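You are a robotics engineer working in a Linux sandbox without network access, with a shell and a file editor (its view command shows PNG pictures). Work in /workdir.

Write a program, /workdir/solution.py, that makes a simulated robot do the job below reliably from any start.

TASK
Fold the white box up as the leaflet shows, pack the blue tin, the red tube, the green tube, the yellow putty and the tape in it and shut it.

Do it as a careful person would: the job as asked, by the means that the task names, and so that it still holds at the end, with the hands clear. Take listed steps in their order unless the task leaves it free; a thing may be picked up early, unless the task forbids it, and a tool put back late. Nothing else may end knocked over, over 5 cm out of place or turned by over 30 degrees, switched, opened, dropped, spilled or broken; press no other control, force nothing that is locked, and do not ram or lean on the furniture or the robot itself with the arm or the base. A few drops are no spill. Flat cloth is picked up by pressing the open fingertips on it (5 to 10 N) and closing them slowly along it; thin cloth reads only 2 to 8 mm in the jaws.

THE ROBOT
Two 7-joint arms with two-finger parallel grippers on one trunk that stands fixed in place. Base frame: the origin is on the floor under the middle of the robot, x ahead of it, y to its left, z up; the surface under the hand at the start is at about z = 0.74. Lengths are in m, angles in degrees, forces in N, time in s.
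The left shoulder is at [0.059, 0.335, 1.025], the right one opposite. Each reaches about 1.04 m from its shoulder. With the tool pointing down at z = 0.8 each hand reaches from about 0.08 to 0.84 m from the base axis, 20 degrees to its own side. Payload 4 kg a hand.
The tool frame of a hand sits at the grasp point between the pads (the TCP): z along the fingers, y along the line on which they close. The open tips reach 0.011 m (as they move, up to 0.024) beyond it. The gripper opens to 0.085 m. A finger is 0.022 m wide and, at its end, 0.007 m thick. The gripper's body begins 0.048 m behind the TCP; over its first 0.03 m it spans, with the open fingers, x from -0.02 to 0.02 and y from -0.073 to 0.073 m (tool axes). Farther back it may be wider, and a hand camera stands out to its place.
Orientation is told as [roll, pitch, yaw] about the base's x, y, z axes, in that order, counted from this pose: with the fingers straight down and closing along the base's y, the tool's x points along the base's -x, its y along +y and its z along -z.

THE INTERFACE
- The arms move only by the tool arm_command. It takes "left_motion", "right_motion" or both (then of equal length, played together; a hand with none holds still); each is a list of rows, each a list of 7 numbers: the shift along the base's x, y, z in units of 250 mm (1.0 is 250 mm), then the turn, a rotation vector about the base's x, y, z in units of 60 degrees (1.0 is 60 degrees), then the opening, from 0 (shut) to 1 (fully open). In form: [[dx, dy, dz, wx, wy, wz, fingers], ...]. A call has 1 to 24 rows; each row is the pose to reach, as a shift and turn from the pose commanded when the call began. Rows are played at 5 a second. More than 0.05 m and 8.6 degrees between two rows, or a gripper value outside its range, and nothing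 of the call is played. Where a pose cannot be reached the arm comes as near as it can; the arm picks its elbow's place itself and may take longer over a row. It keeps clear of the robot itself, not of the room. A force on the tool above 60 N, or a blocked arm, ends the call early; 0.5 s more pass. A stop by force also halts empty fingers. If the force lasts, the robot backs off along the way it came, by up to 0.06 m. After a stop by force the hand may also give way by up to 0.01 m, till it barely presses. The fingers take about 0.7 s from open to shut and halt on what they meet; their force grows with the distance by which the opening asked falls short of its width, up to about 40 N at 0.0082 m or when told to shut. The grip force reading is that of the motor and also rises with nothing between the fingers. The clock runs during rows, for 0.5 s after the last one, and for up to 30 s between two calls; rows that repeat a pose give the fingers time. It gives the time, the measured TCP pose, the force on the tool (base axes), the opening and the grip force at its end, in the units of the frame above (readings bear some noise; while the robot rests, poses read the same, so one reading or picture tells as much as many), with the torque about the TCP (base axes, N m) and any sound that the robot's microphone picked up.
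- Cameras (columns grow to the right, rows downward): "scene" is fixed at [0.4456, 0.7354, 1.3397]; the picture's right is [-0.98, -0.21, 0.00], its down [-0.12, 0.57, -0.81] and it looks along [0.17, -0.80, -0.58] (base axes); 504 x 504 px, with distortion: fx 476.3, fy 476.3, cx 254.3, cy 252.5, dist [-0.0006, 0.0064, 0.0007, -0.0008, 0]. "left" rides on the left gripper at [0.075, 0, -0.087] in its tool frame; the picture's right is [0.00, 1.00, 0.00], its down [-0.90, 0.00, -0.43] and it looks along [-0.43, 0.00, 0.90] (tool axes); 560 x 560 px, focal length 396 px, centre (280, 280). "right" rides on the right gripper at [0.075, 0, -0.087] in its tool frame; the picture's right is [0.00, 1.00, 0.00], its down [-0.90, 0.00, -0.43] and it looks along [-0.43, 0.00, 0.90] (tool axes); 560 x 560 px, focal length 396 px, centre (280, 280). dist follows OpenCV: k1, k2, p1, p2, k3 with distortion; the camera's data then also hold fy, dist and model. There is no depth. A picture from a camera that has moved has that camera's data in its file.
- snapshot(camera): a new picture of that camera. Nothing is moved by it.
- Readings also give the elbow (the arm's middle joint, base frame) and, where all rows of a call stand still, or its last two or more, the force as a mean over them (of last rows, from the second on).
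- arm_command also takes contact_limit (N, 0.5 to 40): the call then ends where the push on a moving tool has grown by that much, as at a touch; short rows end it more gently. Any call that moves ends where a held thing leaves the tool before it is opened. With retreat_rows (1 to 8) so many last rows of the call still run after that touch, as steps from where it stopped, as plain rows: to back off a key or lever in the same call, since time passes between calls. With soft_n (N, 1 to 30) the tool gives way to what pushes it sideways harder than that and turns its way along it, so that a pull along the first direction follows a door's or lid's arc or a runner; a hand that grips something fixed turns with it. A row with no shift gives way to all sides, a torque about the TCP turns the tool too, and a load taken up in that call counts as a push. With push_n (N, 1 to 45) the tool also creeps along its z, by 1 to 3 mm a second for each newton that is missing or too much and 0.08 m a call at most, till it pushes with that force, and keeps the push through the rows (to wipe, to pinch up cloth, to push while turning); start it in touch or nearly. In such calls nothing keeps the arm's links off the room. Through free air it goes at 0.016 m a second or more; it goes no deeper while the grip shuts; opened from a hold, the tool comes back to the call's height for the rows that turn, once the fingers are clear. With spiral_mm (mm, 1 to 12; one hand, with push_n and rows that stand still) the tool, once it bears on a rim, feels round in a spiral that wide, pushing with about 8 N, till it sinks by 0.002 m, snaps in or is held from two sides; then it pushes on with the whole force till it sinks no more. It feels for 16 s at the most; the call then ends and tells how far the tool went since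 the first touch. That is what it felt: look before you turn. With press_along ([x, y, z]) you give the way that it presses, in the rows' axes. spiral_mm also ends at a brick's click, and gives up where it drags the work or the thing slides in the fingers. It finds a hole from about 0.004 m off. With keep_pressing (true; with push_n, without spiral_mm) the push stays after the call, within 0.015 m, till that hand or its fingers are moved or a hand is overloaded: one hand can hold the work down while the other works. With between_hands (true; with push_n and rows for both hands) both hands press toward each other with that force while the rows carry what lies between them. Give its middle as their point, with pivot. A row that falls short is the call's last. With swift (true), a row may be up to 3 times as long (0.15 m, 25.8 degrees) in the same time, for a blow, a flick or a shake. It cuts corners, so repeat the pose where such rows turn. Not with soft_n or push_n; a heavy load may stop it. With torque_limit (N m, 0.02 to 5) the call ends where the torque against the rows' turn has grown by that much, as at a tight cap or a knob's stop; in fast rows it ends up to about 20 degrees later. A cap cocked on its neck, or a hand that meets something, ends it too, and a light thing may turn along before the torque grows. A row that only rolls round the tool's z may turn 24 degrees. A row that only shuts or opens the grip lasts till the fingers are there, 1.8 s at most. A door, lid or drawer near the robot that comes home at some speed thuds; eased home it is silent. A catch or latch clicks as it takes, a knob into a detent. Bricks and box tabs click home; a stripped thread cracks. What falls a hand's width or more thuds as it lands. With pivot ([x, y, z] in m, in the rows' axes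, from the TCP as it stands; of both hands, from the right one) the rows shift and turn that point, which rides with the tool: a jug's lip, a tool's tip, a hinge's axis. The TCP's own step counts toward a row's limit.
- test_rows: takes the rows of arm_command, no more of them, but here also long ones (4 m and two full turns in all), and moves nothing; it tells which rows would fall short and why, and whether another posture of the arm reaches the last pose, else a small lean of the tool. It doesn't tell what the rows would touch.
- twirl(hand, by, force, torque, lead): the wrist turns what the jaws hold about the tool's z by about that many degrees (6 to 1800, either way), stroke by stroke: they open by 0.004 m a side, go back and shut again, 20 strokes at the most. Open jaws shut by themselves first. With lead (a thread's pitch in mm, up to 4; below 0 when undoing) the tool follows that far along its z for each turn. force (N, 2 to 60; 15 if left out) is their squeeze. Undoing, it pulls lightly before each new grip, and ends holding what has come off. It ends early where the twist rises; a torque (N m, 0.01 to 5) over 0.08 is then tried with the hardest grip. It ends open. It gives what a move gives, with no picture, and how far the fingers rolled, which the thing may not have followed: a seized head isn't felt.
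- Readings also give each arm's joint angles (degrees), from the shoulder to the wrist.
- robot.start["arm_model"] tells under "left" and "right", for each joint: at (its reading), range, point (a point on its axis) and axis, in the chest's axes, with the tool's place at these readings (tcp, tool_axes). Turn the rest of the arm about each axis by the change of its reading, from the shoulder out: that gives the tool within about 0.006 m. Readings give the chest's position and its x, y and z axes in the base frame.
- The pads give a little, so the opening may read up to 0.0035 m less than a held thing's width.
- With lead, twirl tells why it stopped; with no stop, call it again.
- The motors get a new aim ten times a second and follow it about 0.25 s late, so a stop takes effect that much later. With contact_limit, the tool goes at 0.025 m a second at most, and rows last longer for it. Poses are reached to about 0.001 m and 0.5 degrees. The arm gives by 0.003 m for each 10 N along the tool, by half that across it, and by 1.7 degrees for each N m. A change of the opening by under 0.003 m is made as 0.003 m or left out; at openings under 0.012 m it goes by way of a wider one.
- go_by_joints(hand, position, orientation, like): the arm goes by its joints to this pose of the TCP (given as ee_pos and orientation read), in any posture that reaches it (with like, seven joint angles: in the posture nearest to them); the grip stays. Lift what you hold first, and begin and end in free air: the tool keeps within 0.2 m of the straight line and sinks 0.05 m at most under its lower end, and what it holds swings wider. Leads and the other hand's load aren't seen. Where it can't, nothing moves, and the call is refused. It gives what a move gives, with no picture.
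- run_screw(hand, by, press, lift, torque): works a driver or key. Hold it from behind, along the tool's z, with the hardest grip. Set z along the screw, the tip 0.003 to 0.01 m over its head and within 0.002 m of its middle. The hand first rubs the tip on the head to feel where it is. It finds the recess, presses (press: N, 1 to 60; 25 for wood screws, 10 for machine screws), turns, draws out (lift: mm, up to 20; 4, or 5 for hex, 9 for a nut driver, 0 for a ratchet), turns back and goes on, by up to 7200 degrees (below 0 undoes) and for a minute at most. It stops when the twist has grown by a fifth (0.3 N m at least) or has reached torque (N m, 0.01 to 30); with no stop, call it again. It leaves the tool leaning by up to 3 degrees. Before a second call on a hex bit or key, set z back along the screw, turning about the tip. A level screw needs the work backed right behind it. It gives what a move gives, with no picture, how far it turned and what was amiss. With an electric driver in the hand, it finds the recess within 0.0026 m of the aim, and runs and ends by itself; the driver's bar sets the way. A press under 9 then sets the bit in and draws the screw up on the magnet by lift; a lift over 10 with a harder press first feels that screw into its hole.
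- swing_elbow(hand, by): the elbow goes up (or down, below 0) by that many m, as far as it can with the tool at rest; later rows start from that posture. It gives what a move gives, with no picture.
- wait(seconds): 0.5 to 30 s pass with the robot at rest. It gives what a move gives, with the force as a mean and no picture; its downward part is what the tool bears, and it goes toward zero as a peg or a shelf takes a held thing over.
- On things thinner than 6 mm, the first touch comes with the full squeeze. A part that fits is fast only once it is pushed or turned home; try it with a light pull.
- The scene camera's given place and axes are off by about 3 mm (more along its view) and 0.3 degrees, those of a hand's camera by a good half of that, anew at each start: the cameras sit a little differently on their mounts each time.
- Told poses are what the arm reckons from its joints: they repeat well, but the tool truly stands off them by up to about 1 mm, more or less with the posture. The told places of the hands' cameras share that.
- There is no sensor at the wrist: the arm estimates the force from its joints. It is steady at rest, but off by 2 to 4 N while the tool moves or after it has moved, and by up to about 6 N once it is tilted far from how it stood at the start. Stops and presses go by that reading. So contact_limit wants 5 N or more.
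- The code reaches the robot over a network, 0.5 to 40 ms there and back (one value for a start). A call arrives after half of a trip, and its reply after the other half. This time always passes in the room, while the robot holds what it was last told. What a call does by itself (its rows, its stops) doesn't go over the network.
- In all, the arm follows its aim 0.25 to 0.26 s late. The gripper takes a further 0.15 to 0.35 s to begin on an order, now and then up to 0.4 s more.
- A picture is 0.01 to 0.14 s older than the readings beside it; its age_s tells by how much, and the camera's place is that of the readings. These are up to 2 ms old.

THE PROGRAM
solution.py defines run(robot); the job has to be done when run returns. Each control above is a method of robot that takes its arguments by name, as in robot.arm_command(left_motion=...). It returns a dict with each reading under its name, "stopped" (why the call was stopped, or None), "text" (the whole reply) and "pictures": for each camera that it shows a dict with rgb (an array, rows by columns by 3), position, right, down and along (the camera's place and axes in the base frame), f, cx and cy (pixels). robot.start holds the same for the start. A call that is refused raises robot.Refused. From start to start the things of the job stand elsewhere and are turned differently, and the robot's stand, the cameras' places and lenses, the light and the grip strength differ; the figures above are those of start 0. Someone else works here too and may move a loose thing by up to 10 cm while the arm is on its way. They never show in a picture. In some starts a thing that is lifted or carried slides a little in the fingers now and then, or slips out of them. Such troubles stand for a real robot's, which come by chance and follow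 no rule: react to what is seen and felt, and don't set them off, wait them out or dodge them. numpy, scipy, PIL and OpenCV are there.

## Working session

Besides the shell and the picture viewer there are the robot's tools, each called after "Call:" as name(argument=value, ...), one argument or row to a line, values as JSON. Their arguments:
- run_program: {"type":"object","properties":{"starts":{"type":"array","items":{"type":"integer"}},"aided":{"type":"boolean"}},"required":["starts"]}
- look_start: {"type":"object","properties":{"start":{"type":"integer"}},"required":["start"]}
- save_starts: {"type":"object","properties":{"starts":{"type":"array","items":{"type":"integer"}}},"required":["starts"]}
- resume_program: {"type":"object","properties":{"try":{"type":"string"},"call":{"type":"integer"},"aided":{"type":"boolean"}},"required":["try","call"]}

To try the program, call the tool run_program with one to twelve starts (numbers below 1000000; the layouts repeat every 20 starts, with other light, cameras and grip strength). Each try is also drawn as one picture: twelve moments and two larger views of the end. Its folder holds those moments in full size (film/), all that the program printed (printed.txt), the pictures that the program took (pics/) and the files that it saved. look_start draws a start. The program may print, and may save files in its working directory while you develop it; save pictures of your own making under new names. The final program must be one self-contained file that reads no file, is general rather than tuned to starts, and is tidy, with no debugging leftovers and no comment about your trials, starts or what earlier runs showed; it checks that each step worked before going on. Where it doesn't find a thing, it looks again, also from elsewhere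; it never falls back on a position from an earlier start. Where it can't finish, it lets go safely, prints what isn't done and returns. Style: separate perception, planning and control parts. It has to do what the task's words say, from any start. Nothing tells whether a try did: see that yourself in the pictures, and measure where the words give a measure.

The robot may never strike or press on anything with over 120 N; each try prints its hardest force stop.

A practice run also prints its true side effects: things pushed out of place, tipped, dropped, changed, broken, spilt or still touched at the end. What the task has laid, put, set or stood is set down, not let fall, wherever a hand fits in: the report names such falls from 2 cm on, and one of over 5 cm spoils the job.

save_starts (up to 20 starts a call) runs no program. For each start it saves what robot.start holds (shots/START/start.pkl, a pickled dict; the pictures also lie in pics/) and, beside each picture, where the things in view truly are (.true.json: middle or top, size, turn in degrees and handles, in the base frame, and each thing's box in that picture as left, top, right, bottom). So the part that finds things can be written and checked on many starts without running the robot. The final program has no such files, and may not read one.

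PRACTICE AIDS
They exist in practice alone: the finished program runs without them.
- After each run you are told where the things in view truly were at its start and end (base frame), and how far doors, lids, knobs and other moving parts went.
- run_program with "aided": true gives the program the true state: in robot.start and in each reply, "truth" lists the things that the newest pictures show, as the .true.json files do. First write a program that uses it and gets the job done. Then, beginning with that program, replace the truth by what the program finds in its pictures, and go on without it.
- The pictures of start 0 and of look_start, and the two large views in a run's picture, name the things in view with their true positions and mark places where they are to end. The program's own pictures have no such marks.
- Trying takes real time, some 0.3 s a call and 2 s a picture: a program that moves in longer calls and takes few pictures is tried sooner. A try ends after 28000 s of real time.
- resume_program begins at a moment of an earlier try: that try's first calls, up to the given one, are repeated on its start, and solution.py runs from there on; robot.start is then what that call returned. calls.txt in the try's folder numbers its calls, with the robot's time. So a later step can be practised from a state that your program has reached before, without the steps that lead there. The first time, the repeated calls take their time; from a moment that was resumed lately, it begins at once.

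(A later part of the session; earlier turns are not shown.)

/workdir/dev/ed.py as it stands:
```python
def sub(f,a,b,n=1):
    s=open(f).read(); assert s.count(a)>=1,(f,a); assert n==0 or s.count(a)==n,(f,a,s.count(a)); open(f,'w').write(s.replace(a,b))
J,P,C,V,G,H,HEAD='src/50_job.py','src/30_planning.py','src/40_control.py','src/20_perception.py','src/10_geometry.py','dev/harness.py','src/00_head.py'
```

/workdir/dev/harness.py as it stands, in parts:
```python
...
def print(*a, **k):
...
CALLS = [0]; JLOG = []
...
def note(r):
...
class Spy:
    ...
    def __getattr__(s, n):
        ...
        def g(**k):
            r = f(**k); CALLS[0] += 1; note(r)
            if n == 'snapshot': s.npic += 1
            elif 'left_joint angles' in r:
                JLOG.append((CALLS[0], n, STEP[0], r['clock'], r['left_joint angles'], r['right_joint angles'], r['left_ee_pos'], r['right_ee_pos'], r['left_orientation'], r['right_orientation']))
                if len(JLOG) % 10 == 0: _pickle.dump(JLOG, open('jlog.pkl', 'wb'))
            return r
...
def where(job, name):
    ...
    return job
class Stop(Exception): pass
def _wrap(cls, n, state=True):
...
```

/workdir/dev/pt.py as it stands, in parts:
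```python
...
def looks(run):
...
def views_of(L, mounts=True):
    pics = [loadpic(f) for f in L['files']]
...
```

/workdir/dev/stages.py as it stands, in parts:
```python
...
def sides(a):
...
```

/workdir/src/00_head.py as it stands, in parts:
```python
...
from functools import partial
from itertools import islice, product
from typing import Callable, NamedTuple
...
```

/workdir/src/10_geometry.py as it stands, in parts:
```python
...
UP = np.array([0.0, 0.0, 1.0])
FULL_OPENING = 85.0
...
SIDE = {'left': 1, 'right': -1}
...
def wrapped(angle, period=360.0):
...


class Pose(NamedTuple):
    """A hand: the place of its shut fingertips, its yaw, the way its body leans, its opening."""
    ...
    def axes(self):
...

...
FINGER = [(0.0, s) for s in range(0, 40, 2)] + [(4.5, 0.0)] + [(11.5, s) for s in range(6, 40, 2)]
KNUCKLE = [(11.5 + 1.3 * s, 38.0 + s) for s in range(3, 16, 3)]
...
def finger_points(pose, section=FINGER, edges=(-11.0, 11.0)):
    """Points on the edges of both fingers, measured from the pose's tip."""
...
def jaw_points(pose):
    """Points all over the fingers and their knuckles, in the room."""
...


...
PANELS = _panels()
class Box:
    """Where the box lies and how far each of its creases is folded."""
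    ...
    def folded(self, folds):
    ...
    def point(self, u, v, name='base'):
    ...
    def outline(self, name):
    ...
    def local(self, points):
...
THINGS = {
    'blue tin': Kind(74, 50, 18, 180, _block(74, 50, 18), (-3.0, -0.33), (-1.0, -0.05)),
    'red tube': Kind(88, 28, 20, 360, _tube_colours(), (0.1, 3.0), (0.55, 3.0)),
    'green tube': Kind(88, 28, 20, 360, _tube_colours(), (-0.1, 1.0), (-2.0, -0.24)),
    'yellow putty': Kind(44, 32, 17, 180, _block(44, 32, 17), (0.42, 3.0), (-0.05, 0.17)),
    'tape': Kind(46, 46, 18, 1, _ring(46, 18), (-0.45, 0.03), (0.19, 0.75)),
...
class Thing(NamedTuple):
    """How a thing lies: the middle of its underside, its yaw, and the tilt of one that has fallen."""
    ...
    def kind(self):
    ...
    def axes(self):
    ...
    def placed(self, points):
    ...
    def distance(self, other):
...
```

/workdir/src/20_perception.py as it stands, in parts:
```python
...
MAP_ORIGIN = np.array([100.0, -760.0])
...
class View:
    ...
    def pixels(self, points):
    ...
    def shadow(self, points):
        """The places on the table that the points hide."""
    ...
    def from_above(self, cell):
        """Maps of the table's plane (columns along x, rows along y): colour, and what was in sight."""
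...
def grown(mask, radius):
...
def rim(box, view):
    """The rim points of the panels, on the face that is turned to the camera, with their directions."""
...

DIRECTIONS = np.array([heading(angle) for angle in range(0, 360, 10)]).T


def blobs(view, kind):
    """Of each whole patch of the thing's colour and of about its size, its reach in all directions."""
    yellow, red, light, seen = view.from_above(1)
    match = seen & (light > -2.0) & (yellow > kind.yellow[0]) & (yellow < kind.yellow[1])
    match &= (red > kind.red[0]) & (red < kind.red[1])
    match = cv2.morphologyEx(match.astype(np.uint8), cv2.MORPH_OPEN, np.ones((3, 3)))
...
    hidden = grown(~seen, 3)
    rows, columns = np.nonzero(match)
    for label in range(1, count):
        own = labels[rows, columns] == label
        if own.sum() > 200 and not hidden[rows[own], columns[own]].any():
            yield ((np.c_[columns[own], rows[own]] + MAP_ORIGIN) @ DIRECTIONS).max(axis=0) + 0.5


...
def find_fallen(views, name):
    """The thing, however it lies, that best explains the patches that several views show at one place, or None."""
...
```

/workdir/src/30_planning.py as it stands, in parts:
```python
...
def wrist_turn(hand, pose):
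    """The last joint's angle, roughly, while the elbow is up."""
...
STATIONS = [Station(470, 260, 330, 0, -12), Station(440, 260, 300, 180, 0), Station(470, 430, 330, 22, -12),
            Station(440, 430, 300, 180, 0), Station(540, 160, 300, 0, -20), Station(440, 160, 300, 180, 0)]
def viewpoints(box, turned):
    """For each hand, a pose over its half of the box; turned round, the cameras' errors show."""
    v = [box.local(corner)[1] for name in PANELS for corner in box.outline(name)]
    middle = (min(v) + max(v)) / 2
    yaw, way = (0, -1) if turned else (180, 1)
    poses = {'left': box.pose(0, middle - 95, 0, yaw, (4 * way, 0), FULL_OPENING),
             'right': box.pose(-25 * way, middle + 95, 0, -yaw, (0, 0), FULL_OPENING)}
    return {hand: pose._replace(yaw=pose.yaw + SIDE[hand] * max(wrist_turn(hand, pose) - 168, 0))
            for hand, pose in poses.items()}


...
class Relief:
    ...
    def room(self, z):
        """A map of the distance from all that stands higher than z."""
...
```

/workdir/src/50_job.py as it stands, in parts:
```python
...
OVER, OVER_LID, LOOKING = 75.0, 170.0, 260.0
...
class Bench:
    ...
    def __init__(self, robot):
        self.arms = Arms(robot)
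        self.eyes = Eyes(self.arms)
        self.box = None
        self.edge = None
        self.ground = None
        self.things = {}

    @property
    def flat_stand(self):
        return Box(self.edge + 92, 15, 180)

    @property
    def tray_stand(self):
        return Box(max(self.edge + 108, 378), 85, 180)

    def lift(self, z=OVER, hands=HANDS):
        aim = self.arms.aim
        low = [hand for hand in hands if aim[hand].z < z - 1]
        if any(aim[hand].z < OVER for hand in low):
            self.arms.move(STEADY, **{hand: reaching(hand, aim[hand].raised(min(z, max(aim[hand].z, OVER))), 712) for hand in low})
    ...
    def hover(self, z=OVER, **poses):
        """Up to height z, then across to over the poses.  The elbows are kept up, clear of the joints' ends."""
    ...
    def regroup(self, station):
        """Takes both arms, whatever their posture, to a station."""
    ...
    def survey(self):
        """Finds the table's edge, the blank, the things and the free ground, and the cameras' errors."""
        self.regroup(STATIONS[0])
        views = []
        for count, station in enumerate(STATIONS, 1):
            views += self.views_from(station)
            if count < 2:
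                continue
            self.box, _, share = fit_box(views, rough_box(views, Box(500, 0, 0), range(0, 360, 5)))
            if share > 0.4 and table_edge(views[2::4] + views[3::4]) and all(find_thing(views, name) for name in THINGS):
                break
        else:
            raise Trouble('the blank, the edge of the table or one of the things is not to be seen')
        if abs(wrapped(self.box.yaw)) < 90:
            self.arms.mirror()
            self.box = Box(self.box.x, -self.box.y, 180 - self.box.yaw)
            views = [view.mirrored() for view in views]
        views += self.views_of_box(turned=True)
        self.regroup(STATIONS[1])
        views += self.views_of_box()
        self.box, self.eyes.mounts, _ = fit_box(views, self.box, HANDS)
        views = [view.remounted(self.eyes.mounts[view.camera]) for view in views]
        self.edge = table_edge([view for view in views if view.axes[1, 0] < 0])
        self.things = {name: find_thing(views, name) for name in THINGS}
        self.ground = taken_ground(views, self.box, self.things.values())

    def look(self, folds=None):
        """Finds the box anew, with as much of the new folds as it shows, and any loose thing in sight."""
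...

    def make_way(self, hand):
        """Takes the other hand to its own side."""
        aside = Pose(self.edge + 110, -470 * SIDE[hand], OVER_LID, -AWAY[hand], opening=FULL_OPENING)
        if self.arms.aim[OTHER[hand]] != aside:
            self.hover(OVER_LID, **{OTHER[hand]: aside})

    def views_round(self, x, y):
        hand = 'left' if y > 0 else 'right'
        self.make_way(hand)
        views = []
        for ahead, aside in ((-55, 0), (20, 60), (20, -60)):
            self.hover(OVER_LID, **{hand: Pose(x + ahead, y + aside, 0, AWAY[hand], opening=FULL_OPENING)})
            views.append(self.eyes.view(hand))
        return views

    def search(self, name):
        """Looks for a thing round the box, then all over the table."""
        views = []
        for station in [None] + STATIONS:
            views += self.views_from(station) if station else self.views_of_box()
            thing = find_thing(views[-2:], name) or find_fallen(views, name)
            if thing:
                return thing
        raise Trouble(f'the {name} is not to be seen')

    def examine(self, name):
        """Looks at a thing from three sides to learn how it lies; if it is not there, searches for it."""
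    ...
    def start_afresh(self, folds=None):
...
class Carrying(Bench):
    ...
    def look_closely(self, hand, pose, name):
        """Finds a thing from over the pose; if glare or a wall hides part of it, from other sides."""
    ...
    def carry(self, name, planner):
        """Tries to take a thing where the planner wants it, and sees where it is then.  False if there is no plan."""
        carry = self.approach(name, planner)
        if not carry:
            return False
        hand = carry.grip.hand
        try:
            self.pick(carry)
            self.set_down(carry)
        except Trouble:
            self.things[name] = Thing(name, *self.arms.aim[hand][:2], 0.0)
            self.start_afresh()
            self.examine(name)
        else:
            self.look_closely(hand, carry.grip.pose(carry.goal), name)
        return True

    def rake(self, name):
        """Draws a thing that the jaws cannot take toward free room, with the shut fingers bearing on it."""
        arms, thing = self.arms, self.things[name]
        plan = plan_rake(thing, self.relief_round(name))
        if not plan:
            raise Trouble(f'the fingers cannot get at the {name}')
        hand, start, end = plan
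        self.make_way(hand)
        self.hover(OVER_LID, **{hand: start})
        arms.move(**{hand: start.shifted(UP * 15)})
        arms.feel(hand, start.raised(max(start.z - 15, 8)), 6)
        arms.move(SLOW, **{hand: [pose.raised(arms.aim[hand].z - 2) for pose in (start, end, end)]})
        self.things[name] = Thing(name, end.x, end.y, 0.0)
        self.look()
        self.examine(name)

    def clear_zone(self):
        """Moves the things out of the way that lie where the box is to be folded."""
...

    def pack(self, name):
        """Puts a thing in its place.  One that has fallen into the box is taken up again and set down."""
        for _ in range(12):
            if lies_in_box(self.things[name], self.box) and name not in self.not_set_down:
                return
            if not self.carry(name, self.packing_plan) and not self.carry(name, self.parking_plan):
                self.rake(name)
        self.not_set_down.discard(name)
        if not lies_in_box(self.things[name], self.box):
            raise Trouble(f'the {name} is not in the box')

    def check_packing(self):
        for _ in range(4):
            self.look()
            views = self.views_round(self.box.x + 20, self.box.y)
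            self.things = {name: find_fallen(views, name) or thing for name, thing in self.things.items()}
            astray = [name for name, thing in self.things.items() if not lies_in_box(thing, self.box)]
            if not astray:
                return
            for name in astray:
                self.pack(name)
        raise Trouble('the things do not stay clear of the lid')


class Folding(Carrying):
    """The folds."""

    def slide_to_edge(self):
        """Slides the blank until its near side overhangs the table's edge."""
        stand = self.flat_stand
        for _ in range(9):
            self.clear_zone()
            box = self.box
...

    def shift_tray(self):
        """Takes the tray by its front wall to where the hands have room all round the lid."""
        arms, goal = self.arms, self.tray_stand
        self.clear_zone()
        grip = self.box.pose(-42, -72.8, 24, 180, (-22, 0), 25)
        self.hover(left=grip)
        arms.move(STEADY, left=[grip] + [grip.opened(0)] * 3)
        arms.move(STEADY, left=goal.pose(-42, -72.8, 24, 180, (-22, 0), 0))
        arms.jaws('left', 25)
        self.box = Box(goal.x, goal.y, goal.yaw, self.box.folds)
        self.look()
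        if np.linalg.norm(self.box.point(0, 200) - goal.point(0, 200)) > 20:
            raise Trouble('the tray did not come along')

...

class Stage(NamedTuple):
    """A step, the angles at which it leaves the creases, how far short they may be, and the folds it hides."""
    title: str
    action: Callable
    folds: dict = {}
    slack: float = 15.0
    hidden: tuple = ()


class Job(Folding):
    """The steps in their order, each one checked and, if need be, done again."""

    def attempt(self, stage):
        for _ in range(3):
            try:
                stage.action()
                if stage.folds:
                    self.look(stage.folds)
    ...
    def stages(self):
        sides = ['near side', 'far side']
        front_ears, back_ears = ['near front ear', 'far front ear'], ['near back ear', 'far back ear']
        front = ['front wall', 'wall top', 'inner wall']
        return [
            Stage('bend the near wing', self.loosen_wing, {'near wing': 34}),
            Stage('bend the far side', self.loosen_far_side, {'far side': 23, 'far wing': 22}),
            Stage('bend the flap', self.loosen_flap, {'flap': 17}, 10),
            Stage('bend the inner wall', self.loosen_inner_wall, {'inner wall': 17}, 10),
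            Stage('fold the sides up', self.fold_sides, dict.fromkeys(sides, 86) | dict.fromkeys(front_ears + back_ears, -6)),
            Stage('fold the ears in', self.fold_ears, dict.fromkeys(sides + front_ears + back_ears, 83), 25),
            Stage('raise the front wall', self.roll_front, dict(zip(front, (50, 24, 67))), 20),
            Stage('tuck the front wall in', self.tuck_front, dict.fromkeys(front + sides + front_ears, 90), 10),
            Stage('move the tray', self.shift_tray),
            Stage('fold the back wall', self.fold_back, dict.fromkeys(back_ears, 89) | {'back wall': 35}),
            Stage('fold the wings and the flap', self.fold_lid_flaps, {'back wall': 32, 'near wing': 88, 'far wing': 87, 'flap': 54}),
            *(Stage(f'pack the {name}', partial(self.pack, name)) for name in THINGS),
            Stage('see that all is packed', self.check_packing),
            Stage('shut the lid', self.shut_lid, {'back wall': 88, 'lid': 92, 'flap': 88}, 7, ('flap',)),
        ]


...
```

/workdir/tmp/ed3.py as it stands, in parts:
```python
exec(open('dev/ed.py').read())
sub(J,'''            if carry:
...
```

```bash
cd /workdir && python3 dev/sum2.py
```

```text
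#### 060_start140
[blue 0] c bL DROP@14 (111,83,180.9) {u17 v-33 z11 y-177 t0 ~0} c bL c
[red 51] c rL DROP@64 . {u39 v54 z12 y-36 t44 e[0 1 5] ~0} c rL <MISHAP the red tube slipped out call 96 [6 17 34]> (129,87,161.4) BACK~13(32) {u31 v50 z10 y-24 t10 ~0} <RAKE L [20 59 19] > [-5 42] call 119> . e[-6 -21 0.3] BACK~13(32) {u14 v20 z10 y-28 t10 ~0} c rL c
[green 157] c gRPARK c c gRPARK c c gRPARK c c gRPARK c c gRPARK c c gRPARK c c gRPARK c c gRPARK c c gRPARK c c gRPARK c c gRPARK c c gRPARK c <TROUBLE in pack : the green tube is not in the box call 341> . e[-6.8 -22.6 0.3] BACK~13(32)
[green 353] c gRPARK c c gRPARK c c gRPARK c c gRPARK c c gRPARK c c gRPARK c c gRPARK c c gRPARK c c gRPARK c c gRPARK c c gRPARK c c gRPARK c <TROUBLE in pack : the green tube is not in the box call 536> . e[-6.8 -22.4 0.3] BACK~13(32)
[green 548] c gRPARK c c gRPARK <!! stopped in row 1 (right hand): the held thing left the tool> <MISHAP stopped in row 1 (right hand): the held thing left the tool; the commanded pose is now the call 574 [-132 399 34]> . e[-6.5 -22.5 0.2] BACK~13(32) {u-116 v415 z8 y11 t10 ~0} c gRPARK c c gRPARK c c gRPARK c c gRPARK c c gRPARK c c gRPARK c c gRPARK c c gRPARK c c gRPARK c c gRPARK c <TROUBLE in pack : the green tube is not in the box call 750> . e[-6.7 -22.8 0.2] BACK~13(32) <GAVE UP green u-121 v415 z8 y20 t10 call 762>
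[yellow 762] c yRPARK <!! stopped in row 6 (right hand): the held thing left the tool> <MISHAP stopped in row 6 (right hand): the held thing left the tool; the commanded pose is now the call 775 [-225 344 34]> . e[-6.8 -22.7 0.2] BACK~13(32) {u-224 v345 z8 y-122 t0 ~0} c yRPARK c c yRPARK c c yRPARK c c yRPARK c c yRPARK c c yRPARK c c yRPARK c c yRPARK c c yRPARK c c yRPARK c c yRPARK c <TROUBLE in pack : the yellow putty is not in the box call 964> . e[-6.6 -22.4 0.2] BACK~13(32)
[yellow 976] c yRPARK c c yRPARK c c yRPARK c c yRPARK c c yRPARK c c yRPARK c c yRPARK c c yRPARK c c yRPARK c c yRPARK <!! stopped in row 1 (right hand): the held thing left the tool> <MISHAP stopped in row 1 (right hand): the held thing left the tool; the commanded pose is now the call 1122 [-223 345 34]> . e[-6.9 -22.6 0.3] BACK~13(32) {u-222 v344 z8 y-162 t0 ~26} <RAKE R [-222 353 21] > [-221 323] call 1145> . e[-6.5 -22.3 0.2] BACK~13(32) {u-223 v317 z8 y-162 t0 ~24} <RAKE R [-221 326 22] > [-227 296] call 1169> . e[-6 -20.8 0.2] BACK~13(32) {u-229 v291 z8 y-162 t0 ~0} <TROUBLE in pack : the yellow putty is not in the box call 1193> . e[-6.8 -22.4 0.2] BACK~13(32)
[yellow 1205] c yRPARK c c yRPARK c c yRPARK c c yRPARK c c yRPARK c c yRPARK c c yRPARK c c yRPARK c c yRPARK c c yRPARK c c yRPARK c c yRPARK c <TROUBLE in pack : the yellow putty is not in the box call 1388> . e[-6.9 -22.5 0.3] BACK~13(32) <GAVE UP yellow u-216 v322 z8 y-163 t0 call 1400>
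[tape 1400] c c tRPARK c c tRPARK c c tRPARK c c tRPARK c c tRPARK c c tRPARK c c tRPARK c c tRPARK c c tRPARK c c tRPARK c c tRPARK c c tRPARK <!! stopped in row 1 (right hand): the held thing left the tool> <MISHAP stopped in row 1 (right hand): the held thing left the tool; the commanded pose is now the call 1581 [-243 250 32]> . e[-6.9 -22.3 0.3] BACK~13(32) {u-242 v250 z9 y63 t0 ~0} <TROUBLE in pack : the tape is not in the box call 1604> . e[-6.8 -22.8 0.2] BACK~13(32)
[tape 1616] c tRPARK c c tRPARK c c tRPARK c c tRPARK c c tRPARK c c tRPARK c c tRPARK c c tRPARK c c tRPARK c c tRPARK c c tRPARK c c tRPARK c <TROUBLE in pack : the tape is not in the box call 1799> . e[-6.6 -22.2 0.3] BACK~13(32)
[tape 1811] c tRPARK c c tRPARK <!! stopped in row 6 (right hand): the held thing left the tool> <MISHAP stopped in row 6 (right hand): the held thing left the tool; the commanded pose is now the call 1837 [-243 250 31]> . e[-6.9 -22.6 0.3] BACK~13(32) {u-240 v249 z9 y13 t0 ~0} c tRPARK c c tRPARK c c tRPARK c c tRPARK c c tRPARK c c tRPARK c c tRPARK c c tRPARK c c tRPARK c c tRPARK c <TROUBLE in pack : the tape is not in the box call 2011> . e[-6.7 -22.5 0.3] BACK~13(32) <GAVE UP tape u-242 v250 z9 y78 t0 call 2023>
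[check_packing 2023] . e[-6.7 -22.5 0.3] BACK~13(32)
[blue 2040] c bLPARK <MISHAP the fingers did not get past the blue tin call 2046> (126,68,160.7) e[-6.4 -20 -0.1] BACK~18(32) {u23 v-56 z11 y-178 t0 ~0} c bLPARK <MISHAP the fingers did not get past the blue tin call 2075> (121,46,160.2) e[-5.6 -17.5 0 ] BACK~16(32) {u23 v-55 z11 y-177 t0 ~0} c bLPARK <MISHAP the fingers did not get past the blue tin call 2104> (115,20,161.0) e[-11.2 -33 0.3] BACK~17(32) {u24 v-74 z11 y-177 t0 ~0} c bLPARK <MISHAP the blue tin is not in the jaws call 2134> (117,10,163.8) e[-5.3 -19.5 0.2] TOP=80(90) INNER=99(90) BACK~17(32) {u26 v-63 z11 y180 t0 ~0} c bLPARK <MISHAP the blue tin is not in the jaws call 2164> (116,3,164.2) e[-4 -16.4 0 ] TOP=79(90) INNER=100(90) BACK~18(32) {u27 v-59 z11 y180 t0 ~0} c bLPARK <MISHAP the blue tin is not in the jaws call 2194> (114,-3,164.5) e[-3.4 -15.8 0.1] TOP=77(90) INNER=102(90) BACK~18(32) {u27 v-58 z11 y-180 t0 ~0} c bLPARK <MISHAP the blue tin is not in the jaws call 2224> (113,-10,165.2) e[-3.4 -15.5 0 ] TOP=76(90) INNER=103(90) BACK~18(32) {u27 v-59 z11 y-179 t0 ~0} c bLPARK <MISHAP the blue tin is not in the jaws call 2254> (112,-15,166.0) e[-3.5 -16.3 0.2] TOP=74(90) INNER=104(90) BACK~18(32) {u27 v-59 z11 y180 t0 ~0} c bLPARK <MISHAP the blue tin is not in the jaws call 2284> (111,-20,166.3) e[-3.1 -16.1 -0.2] TOP=74(90) INNER=106(90) BACK~18(32) {u27 v-60 z11 y180 t0 ~0} c bLPARK <MISHAP the blue tin is not in the jaws call 2314> (110,-25,166.5) e[-3 -15.9 0.1] TOP=73(90) INNER=106(90) BACK~18(32) {u28 v-59 z11 y-180 t0 ~0} c bLPARK <MISHAP the blue tin is not in the jaws call 2344> (109,-30,166.7) e[-3.1 -15.8 -0.1] TOP=72(90) INNER=106(90) BACK~19(32) {u28 v-59 z11 y-180 t0 ~0} c bLPARK <MISHAP the blue tin is not in the jaws call 2374> (107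,-35,166.9) e[-3.2 -15.7 -0.1] TOP=72(90) INNER=107(90) BACK~19(32) {u28 v-59 z11 y-180 t0 ~0} <TROUBLE in pack : the blue tin is not in the box call 2397> . e[-3.2 -16.6 -0.1] TOP=72(90) INNER=107(90) BACK~19(32)
[check_packing 2409] . e[-3.4 -17 -0.1] TOP=72(90) INNER=107(90) BACK~19(32)
[blue 2426] c bLPARK <MISHAP the blue tin is not in the jaws call 2435> (107,-40,167.3) e[-3 -15.9 -0 ] TOP=72(90) INNER=107(90) BACK~19(32) {u27 v-59 z11 y180 t0 ~0} c bLPARK <MISHAP the blue tin is not in the jaws call 2465> (105,-49,167.5) e[-9.7 -40.6 0.4] FRONT~52(90) TOP=46(90) INNER=69(90) BACK~18(32) {u25 v-54 z11 y-179 t0 ~0} <RAKE R [19 -49 18] > [-6 -33] call 2488> . e[-8 -33.3 0.4] FRONT~52(90) TOP=46(90) INNER=69(90) BACK~18(32) {u2 v-33 z11 y-179 t0 ~0}
[green 2514] <TROUBLE in pack : the fingers cannot get at the green tube call 2514> . e[-8.3 -33.1 0.4] FRONT~52(90) TOP=46(90) INNER=69(90) BACK~18(32)
[check_packing 2526] . e[-8.2 -32.9 0.4] FRONT~52(90) TOP=46(90) INNER=69(90) BACK~18(32)
[green 2543] <TROUBLE in pack : the fingers cannot get at the green tube call 2543> . e[-8.2 -32.8 0.4] FRONT~52(90) TOP=46(90) INNER=69(90) BACK~18(32) <STOPPED see that all is packed the fingers cannot get at the green tube>
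[end 2555]
```

```bash
cd /workdir && sed -n '/== pack red/,/== pack green/p' runs/060_start140/log.txt | cut -c1-220; ls runs/060_start140/pics | head -3; ls runs/060_start140/pics | wc -l; cat dev/mont.py; python3 - <<'E'
import glob
fs=sorted(glob.glob('runs/060_start140/pics/*.png'),key=lambda f:int(f.split('/')[-1].split('_')[0])); print([f.split('/')[-1] for f in fs[:32]])
E
```

```text
== pack red tube call 51
    close left red tube 530 303 -18 z8 err -1.1 -0.1 1
    carry red tube left turn 180 lean [0. 0.] gap 12 to [487.8  67.5   0.4] call 56 
    width 22.4
  DROP [ 2. -2. 54.] -> red u39 v54 z12 y-35 t44 call 64
  look true 111 83 180.9/0 err [ 0.5  1.  -0.3]  t=991
    EXAM red u39 v54 z12 y-36 t44 | err [0. 1. 5.] t0 p3
    close left red tube 471 30 -35 z12 err -0.0 -1.1 1
    carry red tube left turn 180 lean [0. 0.] gap 12 to [487.7  67.2   0.5] call 91 
    width 25.6
  MISHAP the red tube slipped out call 96 [ 6. 17. 34.]
  look true 129 87 161.4/0 err [1.2 1.4 0.3] BACK~13(32) t=1034
    EXAM red u31 v50 z10 y-24 t10 | err [-0.  1.  0.] t0 p3
    RAKE L [20. 59. 19.] > [-5. 42.] call 119
  look BAD None true 129 87 161.4/0 err [ -6.  -21.    0.3] BACK~13(32) t=1068
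    EXAM red u14 v20 z10 y-28 t10 | err [1. 2. 0.] t0 p3
    close left red tube 502 52 -46 z10 err -0.9 2.2 -0
    carry red tube left turn 180 lean [0. 0.] gap 12 to [494.8  57.2 -18.3] call 147 
    width 22.8
    close left red tube 496 56 -18 z10 err -0.6 0.7 -0
== pack green tube call 157
1000_right.json
1000_right.png
1010_right.json
826
import sys, glob
from PIL import Image, ImageDraw
run=sorted(glob.glob('/workdir/runs/*'))[-1] if sys.argv[1]=='last' else glob.glob('/workdir/runs/'+sys.argv[1]+'*')[0]
pat=sys.argv[2] if len(sys.argv)>2 else ''
fs=[f for f in sorted(glob.glob(run+'/pics/*.png')) if not f.split('/')[-1].startswith('000') and pat in f.split('/')[-1]]
if len(sys.argv)>3: fs=eval('fs['+sys.argv[3]+']')
n=len(fs); c=min(n,3 if n<=9 else 4); S=int(sys.argv[4]) if len(sys.argv)>4 else (500 if c<=3 else 400)
W=Image.new('RGB',(c*S,((n+c-1)//c)*S))
for i,f in enumerate(fs):
    im=Image.open(f).resize((S,S),Image.LANCZOS).point(lambda v:int(255*(v/255)**0.75)); ImageDraw.Draw(im).text((3,3),f.split('/')[-1],fill=(255,255,0)); W.paste(im,((i%c)*S,(i//c)*S))
W.save('/workdir/tmp/m.png'); print(run,n)
['511_right.png', '517_left.png', '525_scene.png', '536_left.png', '537_right.png', '542_left.png', '545_left.png', '548_left.png', '552_left.png', '563_left.png', '568_left.png', '576_scene.png', '587_left.png', '588_right.png', '593_left.png', '596_left.png', '599_left.png', '603_left.png', '620_left.png', '621_right.png', '626_left.png', '629_left.png', '632_left.png', '644_left.png', '645_right.png', '650_left.png', '653_left.png', '656_left.png', '661_left.png', '671_left.png', '678_right.png', '690_right.png']
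```

```bash
cd /workdir && cat > dev/m2.py <<'E'
"""python3 dev/m2.py RUN size n1 n2 ... : montage of pictures by number"""
import sys, glob
from PIL import Image, ImageDraw
run=glob.glob('/workdir/runs/'+sys.argv[1]+'*')[0]; S=int(sys.argv[2])
fs=[glob.glob(run+'/pics/%s_*.png'%n)[0] for n in sys.argv[3:]]
n=len(fs); c=min(n,3 if n<=6 else 4)
W=Image.new('RGB',(c*S,((n+c-1)//c)*S))
for i,f in enumerate(fs):
    im=Image.open(f).resize((S,S),Image.LANCZOS).point(lambda v:int(255*(v/255)**0.75)); ImageDraw.Draw(im).text((3,3),f.split('/')[-1],fill=(255,255,0)); W.paste(im,((i%c)*S,(i//c)*S))
W.save('/workdir/tmp/m.png')
E
python3 dev/m2.py 060 500 587 603 620 621 644 645; sed -n '600,612p' runs/060_start140/calls.txt | cut -c1-200
```

```text
600 1080.9 s swing_elbow
601 1080.9 s snapshot
602 1083.9 s arm_command
603 1084.7 s swing_elbow
604 1085.8 s arm_command
605 1085.8 s snapshot
606 1087.0 s arm_command
607 1088.8 s arm_command
608 1090.5 s arm_command
609 1092.0 s arm_command
610 1093.7 s arm_command
611 1095.5 s arm_command
612 1096.8 s arm_command
```

View /workdir/tmp/m.png

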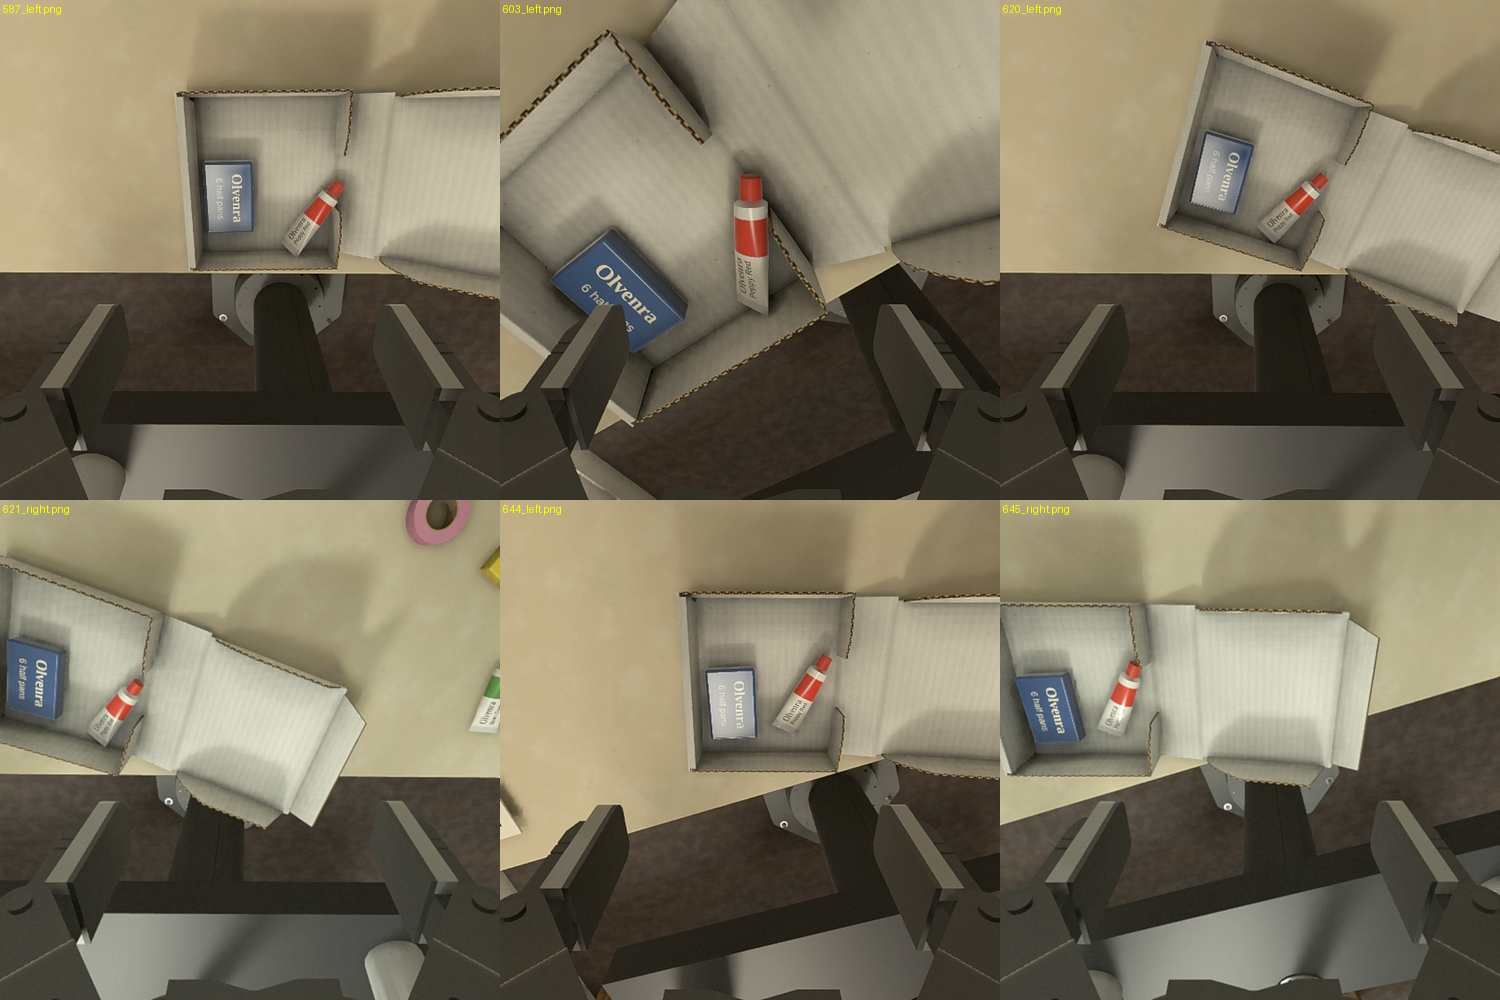

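```bash
cd /workdir && cat > tmp/l3.py <<'E'
exec(open('dev/pt.py').read())
_ff=fit_fallen; FITS=[]
def fit_fallen(p,s):
    r=_ff(p,s); FITS.append((r[0],r[1],len(p))); return r
def tilt(th): return np.degrees(np.arccos(min(abs(th.axes[2,2]),1)))
seen=set()
for run in sys.argv[1:]:
  for d in sorted(glob.glob('runs/'+run+'*')):
    for k,L in enumerate(looks(d[5:])):
        if L['kind']!='round': continue
        vs=None
        for name in [L['name']] if L['name'] else THINGS:
            t=L['truth'][name]; c=np.array(t['centre'])*L['flip']*1000-UP*740
            key=(name,tuple((c/8).round()),t['tilt'])
            if key in seen: continue
            seen.add(key); vs=vs or views_of(L)[0]
            FITS[:]=[]; t0=time.time(); th=find_fallen(vs,name)
            if not FITS: print(d[5:8],k,name,'no group'); continue
            flat=min([f[0] for f in FITS if tilt(f[1])<10],default=9); b=min(FITS,key=lambda f:f[0])
            print(d[5:8],k,name[:3],'z%.0f t%d'%(c[2],t['tilt']),'| flat %.2f best %.2f n%d t%.0f'%(flat,b[0],b[2],tilt(b[1])), th and ((th.placed(UP*th.kind.height/2)-c).round(),'t%.0f'%tilt(th)), '%.1fs'%(time.time()-t0))
E
python3 tmp/l3.py 060 2>&1 | sed 's/array//' | cut -c1-200
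```

```text
060 1 blu z11 t0 | flat 0.74 best 0.74 n3 t4 (([ 0., -0., -2.]), 't0') 0.5s
060 3 red z12 t44 | flat 0.75 best 0.75 n3 t8 (([ 0.,  1., -2.]), 't0') 0.2s
060 5 red z10 t10 | flat 0.71 best 0.71 n3 t5 (([-0.,  1.,  0.]), 't0') 0.2s
060 7 red z10 t10 | flat 0.65 best 0.65 n3 t1 (([0., 2., 0.]), 't0') 0.2s
060 11 gre z8 t10 | flat 0.65 best 0.65 n2 t5 (([-1.,  1.,  2.]), 't0') 0.2s
060 14 yel z8 t0 | flat 0.37 best 0.36 n2 t30 (([0., 0., 0.]), 't30') 0.4s
060 17 yel z8 t0 | flat 0.49 best 0.49 n2 t7 (([ 0., -0.,  0.]), 't0') 0.4s
060 19 yel z8 t0 | flat 0.41 best 0.41 n2 t7 (([0., 0., 0.]), 't0') 0.4s
060 21 yel z8 t0 | flat 0.45 best 0.45 n2 t8 (([ 0., -1.,  0.]), 't0') 0.4s
060 25 tap z9 t0 | flat 0.66 best 0.66 n2 t9 (([ 0., -0., -0.]), 't0') 0.4s
060 32 blu z11 t0 | flat 0.49 best 0.49 n2 t8 (([-0., -0., -2.]), 't0') 0.5s
060 32 red z10 t10 | flat 0.73 best 0.73 n3 t2 (([0., 1., 0.]), 't0') 0.2s
060 32 green tube no group
060 32 yellow putty no group
060 34 blu z11 t0 | flat 0.80 best 0.80 n3 t5 (([ 0.,  0., -2.]), 't0') 0.5s
060 36 blu z11 t0 | flat 0.82 best 0.82 n3 t6 (([ 0.,  0., -2.]), 't0') 0.5s
060 38 blu z11 t0 | flat 0.93 best 0.93 n3 t5 (([ 1.,  0., -2.]), 't0') 0.5s
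060 40 blu z11 t0 | flat 1.15 best 0.93 n2 t36 (([-0., -2., 10.]), 't36') 0.4s
060 42 blu z11 t0 | flat 1.11 best 0.93 n2 t34 (([-0., -2., 10.]), 't34') 0.5s
060 46 blu z11 t0 | flat 1.13 best 0.97 n2 t37 (([ 0., -2., 11.]), 't37') 0.4s
060 48 blu z11 t0 | flat 1.13 best 0.93 n2 t36 (([-0., -2., 10.]), 't36') 0.4s
060 52 blu z11 t0 | flat 1.19 best 1.03 n2 t38 (([ 1., -2., 11.]), 't38') 0.5s
060 54 blu z11 t0 | flat 1.18 best 0.98 n2 t37 (([ 1., -3., 10.]), 't37') 0.5s
060 59 red z10 t10 | flat 0.73 best 0.73 n3 t3 (([-1., -0.,  0.]), 't0') 0.2s
060 61 blu z11 t0 | flat 1.15 best 0.98 n2 t37 (([ 1., -3., 11.]), 't37') 0.5s
060 63 blu z11 t0 | flat 0.61 best 0.61 n3 t2 (([-1.,  0., -2.]), 't0') 0.5s
060 65 blu z11 t0 | flat 0.51 best 0.49 n2 t12 (([-1., -0.,  3.]), 't12') 0.4s
060 68 red z10 t10 | flat 0.72 best 0.72 n3 t4 (([-1., -1.,  0.]), 't0') 0.2s
```

```bash
cd /workdir && cat > tmp/ed4.py <<'E'
exec(open('dev/ed.py').read())
s=open(V).read()
a=s.index('def blobs(')
s=s[:a]+'''class Patch:
    """A coloured patch in a view, by its outermost points in all directions, as they lie on the table's plane."""

    def __init__(self, view, points):
        self.view = view
        self.corners = points[np.argmax(points @ DIRECTIONS, axis=0)]
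        self.reach = np.sum(self.corners * DIRECTIONS.T, axis=1) + 0.5

    def middle(self, z):
        """The point at height z that hides the patch's middle."""
        middle, camera = np.array([*DIRECTIONS @ self.reach * 2 / len(self.reach), 0.0]), self.view.position
        return camera + (middle - camera) * (1 - z / camera[2])

    def overreach(self, points):
        """In all directions, how far the points reach beyond the patch."""
        return (self.view.shadow(points) @ DIRECTIONS).max(axis=0) - self.reach

    def cut_off(self, box):
        """In all directions, whether the patch ends at the edge of a wall."""
        edges = rim(box, self.view)[0]
        return cdist(self.corners, self.view.shadow(edges[edges[:, 2] > 25])).min(axis=1, initial=np.inf) < 6


def patches(view, kind):
    """The patches of the thing's colour that are wholly in the picture and not too small."""
    yellow, red, light, seen = view.from_above(1)
    match = seen & (light > -2.0) & (yellow > kind.yellow[0]) & (yellow < kind.yellow[1])
    match &= (red > kind.red[0]) & (red < kind.red[1])
    match = cv2.morphologyEx(match.astype(np.uint8), cv2.MORPH_OPEN, np.ones((3, 3)))
    count, labels = cv2.connectedComponents(grown(match, 11).astype(np.uint8))
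    hidden = grown(~seen, 3)
    rows, columns = np.nonzero(match)
    for label in range(1, count):
        own = labels[rows, columns] == label
        if own.sum() > 200 and not hidden[rows[own], columns[own]].any():
            yield Patch(view, np.c_[columns[own], rows[own]] + MAP_ORIGIN)


def find_thing(views, name, z=0.0):
    """The thing, lying flat at height z, that best explains a patch of its colour, or None."""
    best = (None, 1.4)
    for patch in (patch for view in views for patch in patches(view, THINGS[name])):
        def misses(values):
            excess = patch.overreach(Thing(name, *values, z).placed(THINGS[name].shape))
            return excess - np.clip(excess.mean(), -0.5, 1.5)

        middle = patch.middle(z + 10)[:2]
        yaws = sorted(range(0, 360, 20), key=lambda yaw: np.std(np.add(*misses([*middle, yaw]).reshape(2, -1))))
        for yaw in yaws[:4]:
            fit = least_squares(misses, [*middle, yaw], max_nfev=12)
            misfit = np.sqrt(np.mean(fit.fun ** 2))
            if misfit < best[1]:
                best = (Thing(name, *fit.x, z), misfit)
    return best[0]


def fit_fallen(group, cut_off, start, tilting):
    """Fits a thing's place, its height and perhaps its tilt to the patches.  Gives the misfit and the thing."""
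    def misses(values):
        points = Thing(start.name, *values).placed(start.kind.shape)
        excess = np.concatenate([patch.overreach(points) for patch in group]) - 0.5
        return np.where(excess > 0, np.arcsinh(excess) * np.where(cut_off, 0.2, 1.0), excess)

    count = 4 if not tilting else 5 if 'tube' in start.name else 6
    fit = least_squares(misses, start[1:1 + count], x_scale=[1, 1, 3, 2, 4, 4][:count], max_nfev=25)
    return np.sqrt(np.mean(fit.fun ** 2)), Thing(start.name, *fit.x)


def find_fallen(views, name, box):
    """The thing, however it lies, that best explains the patches that several views show at one place, or None."""
    found = [patch for view in views for patch in patches(view, THINGS[name])]
    middles = np.reshape([patch.middle(20) for patch in found], (-1, 3))
    tilts = [None, (0, 0)] + [(0, 90), (89, 0), (0, 35), (35, 0)] * ('tube' not in name)
    best = (None, 1.0)
    for near in np.unique(cdist(middles, middles) < 35, axis=0):
        group = list(compress(found, near))
        cut_off = np.concatenate([patch.cut_off(box) for patch in group])
        for tilt, yaw in product(tilts, range(0, 360, 45)) if len(group) > 1 else ():
            start = Thing(name, 0, 0, yaw, 0, *tilt or ())
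            x, y, z = middles[near].mean(axis=0) - start.placed(start.kind.shape).mean(axis=0)
            misfit, thing = fit_fallen(group, cut_off, start._replace(x=x, y=y, z=z), bool(tilt))
            misfit += TILT_DOUBT * bool(tilt)
            if misfit < best[1]:
                best = (thing._replace(z=0.0) if thing.flat and thing.z < 7 else thing, misfit)
    return best[0]


'''
s=s.replace("DIRECTIONS = np.array([heading","TILT_DOUBT = 0.2\nDIRECTIONS = np.array([heading")
open(V,'w').write(s)
sub(HEAD,"from itertools import islice, product","from itertools import compress, islice, product")

sub(G,'''    """Points all over the fingers and their knuckles, in the room."""
    return finger_points(pose, FINGER + KNUCKLE, np.linspace(-11, 11, 5)) + pose.tip
''','''    """Points all over the fingers, their knuckles and the gap between their tips, in the room."""
    gap = [(-y, 0.0) for y in np.arange(6, pose.opening / 2 + 3, 6)]
    return finger_points(pose, gap + FINGER + KNUCKLE, np.linspace(-11, 11, 5)) + pose.tip
''')
sub(P,'''    v = [box.local(corner)[1] for name in PANELS for corner in box.outline(name)]
    middle = (min(v) + max(v)) / 2
    yaw, way = (0, -1) if turned else (180, 1)
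    poses = {'left': box.pose(0, middle - 95, 0, yaw, (4 * way, 0), FULL_OPENING),
             'right': box.pose(-25 * way, middle + 95, 0, -yaw, (0, 0), FULL_OPENING)}
    return {hand: pose._replace(yaw=pose.yaw + SIDE[hand] * max(wrist_turn(hand, pose) - 168, 0))
            for hand, pose in poses.items()}
''','''    v = box.local(np.vstack([box.outline(name) for name in PANELS]))[:, 1]
    middle = Box(*box.point(0, (v.min() + v.max()) / 2)[:2], 180 + np.clip(wrapped(box.yaw - 180), -50, 50))
    yaw, way = (0, -1) if turned else (180, 1)
    poses = {'left': middle.pose(0, -95, 0, yaw, (4 * way, 0), FULL_OPENING),
             'right': middle.pose(-25 * way, 95, 0, -yaw, (0, 0), FULL_OPENING)}
    return {hand: pose._replace(yaw=pose.yaw + SIDE[hand] * max(wrist_turn(hand, pose) - 168, 0))
            for hand, pose in poses.items()}


def viewpoints_round(hand, x, y):
    """Three poses over a place, from which the camera sees it from all sides."""
    first = wrist_turn(hand, Pose(x, y, 0)) - 160
    return [Pose(x, y, 0, min(first + spin, 270) * SIDE[hand], opening=FULL_OPENING) for spin in (240, 120, 0)]
''')
s=open(J).read()
a=s.index('    def views_round('); b=s.index('    def search(')
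s=s[:a]+'''    def views_round(self, x, y):
        hand = 'left' if y > 0 else 'right'
        self.make_way(hand)
        views = []
        for pose in viewpoints_round(hand, x, y):
            self.hover(OVER_LID, **{hand: pose})
            views.append(self.eyes.view(hand))
        return views

'''+s[b:]
s=s.replace("find_fallen(views, name)","find_fallen(views, name, self.box)")
s=s.replace('''        self.regroup(STATIONS[1])
        self.look(folds)
''','''        self.regroup(STATIONS[1])
        self.look_after_knock(folds)
''')
s=s.replace('''    def make_way(self, hand):''','''    def look_after_knock(self, folds=None):
        """As look, but the open lid may have been pressed lower."""
        back = self.box.folds['back wall']
        if 8 < back < 40:
            self.box, folds = self.box.folded({'back wall': 8}), {'back wall': 32} | (folds or {})
        self.look(folds)

    def make_way(self, hand):''')
s=s.replace('''        """Tries to take a thing where the planner wants it, and sees where it is then.  False if there is no plan."""''','''        """Tries to take a thing where the planner wants it, and sees where it is then.  False if it cannot be taken."""''')
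s=s.replace('''            self.things[name] = Thing(name, *self.arms.aim[hand][:2], 0.0)
            self.start_afresh()
            self.examine(name)
        else:
            self.look_closely(hand, carry.grip.pose(carry.goal), name)
        return True
''','''            taken = bool(self.arms.carrying)
            self.things[name] = Thing(name, *self.arms.aim[hand][:2], 0.0)
            self.start_afresh()
            self.examine(name)
            return taken or self.things[name].distance(carry.thing) > 10
        self.look_closely(hand, carry.grip.pose(carry.goal), name)
        return True
''')
s=s.replace('''        self.look()
        self.examine(name)
''','''        self.look_after_knock()
        self.examine(name)
''')
a=s.index('    def pack(self, name):'); b=s.index('class Folding(')
packing=s[a:b]; s=s[:a].rstrip('\n')+'\n\n\n'+s[b:]
packing=packing.replace('''        for _ in range(12):
''','''        for _ in range(12):
            if not self.tray_in_place:
                self.shift_tray()
''').replace('''            self.look()
            views =''','''            self.look()
            if not self.tray_in_place:
                self.shift_tray()
            views =''').replace("self.box.x + 20, self.box.y","self.box.x, self.box.y")
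s=s.replace('class Stage(NamedTuple):','class Packing(Folding):\n    """Filling the tray."""\n\n'+packing+'class Stage(NamedTuple):').replace('class Job(Folding):','class Job(Packing):')
s=s.replace('''        arms, goal = self.arms, self.tray_stand
        self.clear_zone()
''','''        arms, goal = self.arms, self.tray_stand
        self.make_way('left')
''')
s=s.replace('''        if np.linalg.norm(self.box.point(0, 200) - goal.point(0, 200)) > 20:
''','''        if not self.tray_in_place:
''')
s=s.replace('''    def shift_tray(self):''','''    @property
    def tray_in_place(self):
        return all(np.linalg.norm(self.box.point(0, v) - self.tray_stand.point(0, v)) < 20 for v in (-70, 200))

    def shift_tray(self):''')
s=s.replace("            Stage('move the tray', self.shift_tray),","            Stage('make room for the tray', self.clear_zone),\n            Stage('move the tray', self.shift_tray),")
open(J,'w').write(s)
sub(H,"            r = f(**k); CALLS[0] += 1; note(r)","            if CALLS[0] > OPT.get('cap', 2500): raise Stop\n            r = f(**k); CALLS[0] += 1; note(r)")
sub(H,"class Stop(Exception)","class Stop(BaseException)")
E
python3 tmp/ed4.py; sed -i 's/find_fallen(vs,name)/find_fallen(vs,name,Box(*L["box"]))/; s/def fit_fallen(p,s):/def fit_fallen(p,c,s,t):/; s/r=_ff(p,s)/r=_ff(p,c,s,t)/; s/if tilt(f\[1\])<10\]/if f[1].flat]/' tmp/l3.py; python3 tmp/l3.py 060 2>&1 | sed 's/array//' | cut -c1-200
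```

```text
060 1 blu z11 t0 | flat 0.85 best 0.75 n3 t4 (([ 0., -0., -2.]), 't0') 0.5s
060 3 red z12 t44 | flat 0.81 best 0.76 n3 t5 (([-1., -0., -2.]), 't0') 0.2s
060 5 red z10 t10 | flat 0.76 best 0.73 n3 t3 (([-0.,  1.,  0.]), 't0') 0.2s
060 7 red z10 t10 | flat 0.66 best 0.66 n3 t0 (([ 0.,  2., -0.]), 't0') 0.2s
060 11 gre z8 t10 | flat 0.73 best 0.66 n2 t5 (([-1.,  1.,  2.]), 't0') 0.2s
060 14 yel z8 t0 | flat 0.40 best 0.37 n2 t4 (([0., 0., 0.]), 't0') 0.4s
060 17 yel z8 t0 | flat 0.56 best 0.50 n2 t7 (([ 0., -0.,  0.]), 't0') 0.5s
060 19 yel z8 t0 | flat 0.46 best 0.42 n2 t7 (([0., 0., 0.]), 't0') 0.5s
060 21 yel z8 t0 | flat 0.54 best 0.46 n2 t8 (([ 0., -1.,  0.]), 't0') 0.4s
060 25 tap z9 t0 | flat 0.82 best 0.68 n2 t9 (([ 0., -0.,  0.]), 't0') 0.4s
060 32 blu z11 t0 | flat 2.51 best 0.36 n2 t8 (([-0., -0.,  5.]), 't8') 0.5s
060 32 red z10 t10 | flat 0.77 best 0.74 n3 t2 (([0., 1., 0.]), 't0') 0.2s
060 32 green tube no group
060 32 yellow putty no group
060 34 blu z11 t0 | flat 0.87 best 0.79 n3 t5 (([ 1.,  0., -2.]), 't0') 0.5s
060 36 blu z11 t0 | flat 0.91 best 0.80 n3 t6 (([ 1.,  1., -2.]), 't0') 0.5s
060 38 blu z11 t0 | flat 1.01 best 0.83 n3 t29 None 0.5s
060 40 blu z11 t0 | flat 2.69 best 0.91 n2 t36 None 0.5s
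060 42 blu z11 t0 | flat 2.52 best 0.77 n2 t35 (([ 0., -2., 12.]), 't35') 0.5s
060 46 blu z11 t0 | flat 2.34 best 0.87 n2 t37 None 0.4s
060 48 blu z11 t0 | flat 2.40 best 0.84 n2 t37 None 0.4s
060 52 blu z11 t0 | flat 2.26 best 0.90 n2 t39 None 0.5s
060 54 blu z11 t0 | flat 2.28 best 0.82 n2 t38 None 0.4s
060 59 red z10 t10 | flat 0.79 best 0.74 n3 t3 (([-1., -0., -0.]), 't0') 0.2s
060 61 blu z11 t0 | flat 2.33 best 0.87 n2 t38 None 0.5s
060 63 blu z11 t0 | flat 0.65 best 0.59 n3 t2 (([-1.,  0., -2.]), 't0') 0.5s
060 65 blu z11 t0 | flat 0.54 best 0.49 n2 t10 (([-1., -0., -2.]), 't0') 0.4s
060 68 red z10 t10 | flat 0.79 best 0.73 n3 t3 (([-1., -0., -0.]), 't0') 0.2s
```

```bash
cd /workdir && cat > dev/vf.py <<'E'
"""python3 dev/vf.py RUN k:name ... : crops of 'round' looks with patches and fit"""
exec(open('dev/pt.py').read())
rows=[]; Ls=list(looks(sys.argv[1]+'*'))
for a in sys.argv[2:]:
    k,n=a.split(':'); L=Ls[int(k)]; name=[t for t in THINGS if t.startswith(n)][0]; box=Box(*L['box'])
    vs,ps=views_of(L); c=np.array(L['truth'][name]['centre'])*L['flip']*1000-UP*740; th=find_fallen(vs,name,box); ims=[]
    for v,p in zip(vs,ps):
        x,y=v.pixels(c); im=np.ascontiguousarray(np.clip(p['rgb']*(150/np.percentile(p['rgb'],70)),0,255).astype(np.uint8)[...,::-1]); im=cv2.resize(im,None,fx=2,fy=2)
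        for pa in patches(v,THINGS[name]):
            for q,cut in zip(v.pixels(np.c_[pa.corners,np.zeros(36)]),pa.cut_off(box)): cv2.circle(im,tuple((q*2+.5).round().astype(int)),2,(0,0,255) if cut else (0,255,0),-1)
        if th: cv2.polylines(im,[cv2.convexHull(np.round(2*v.pixels(th.placed(th.kind.shape))+.5).astype(np.int32))],True,(255,255,0))
        ims.append(cv2.getRectSubPix(im,(300,300),(float(np.clip(x,75,485))*2,float(np.clip(y,75,485))*2)))
    rows.append(np.hstack(ims))
if len(rows)>2: rows+=[rows[0]*0]*(len(rows)%2); rows=[np.hstack(rows[i:i+2]) for i in range(0,len(rows),2)]
cv2.imwrite('tmp/m.png',np.vstack(rows))
E
python3 dev/vf.py 060 32:b 40:b
```

```text
(no output)
```

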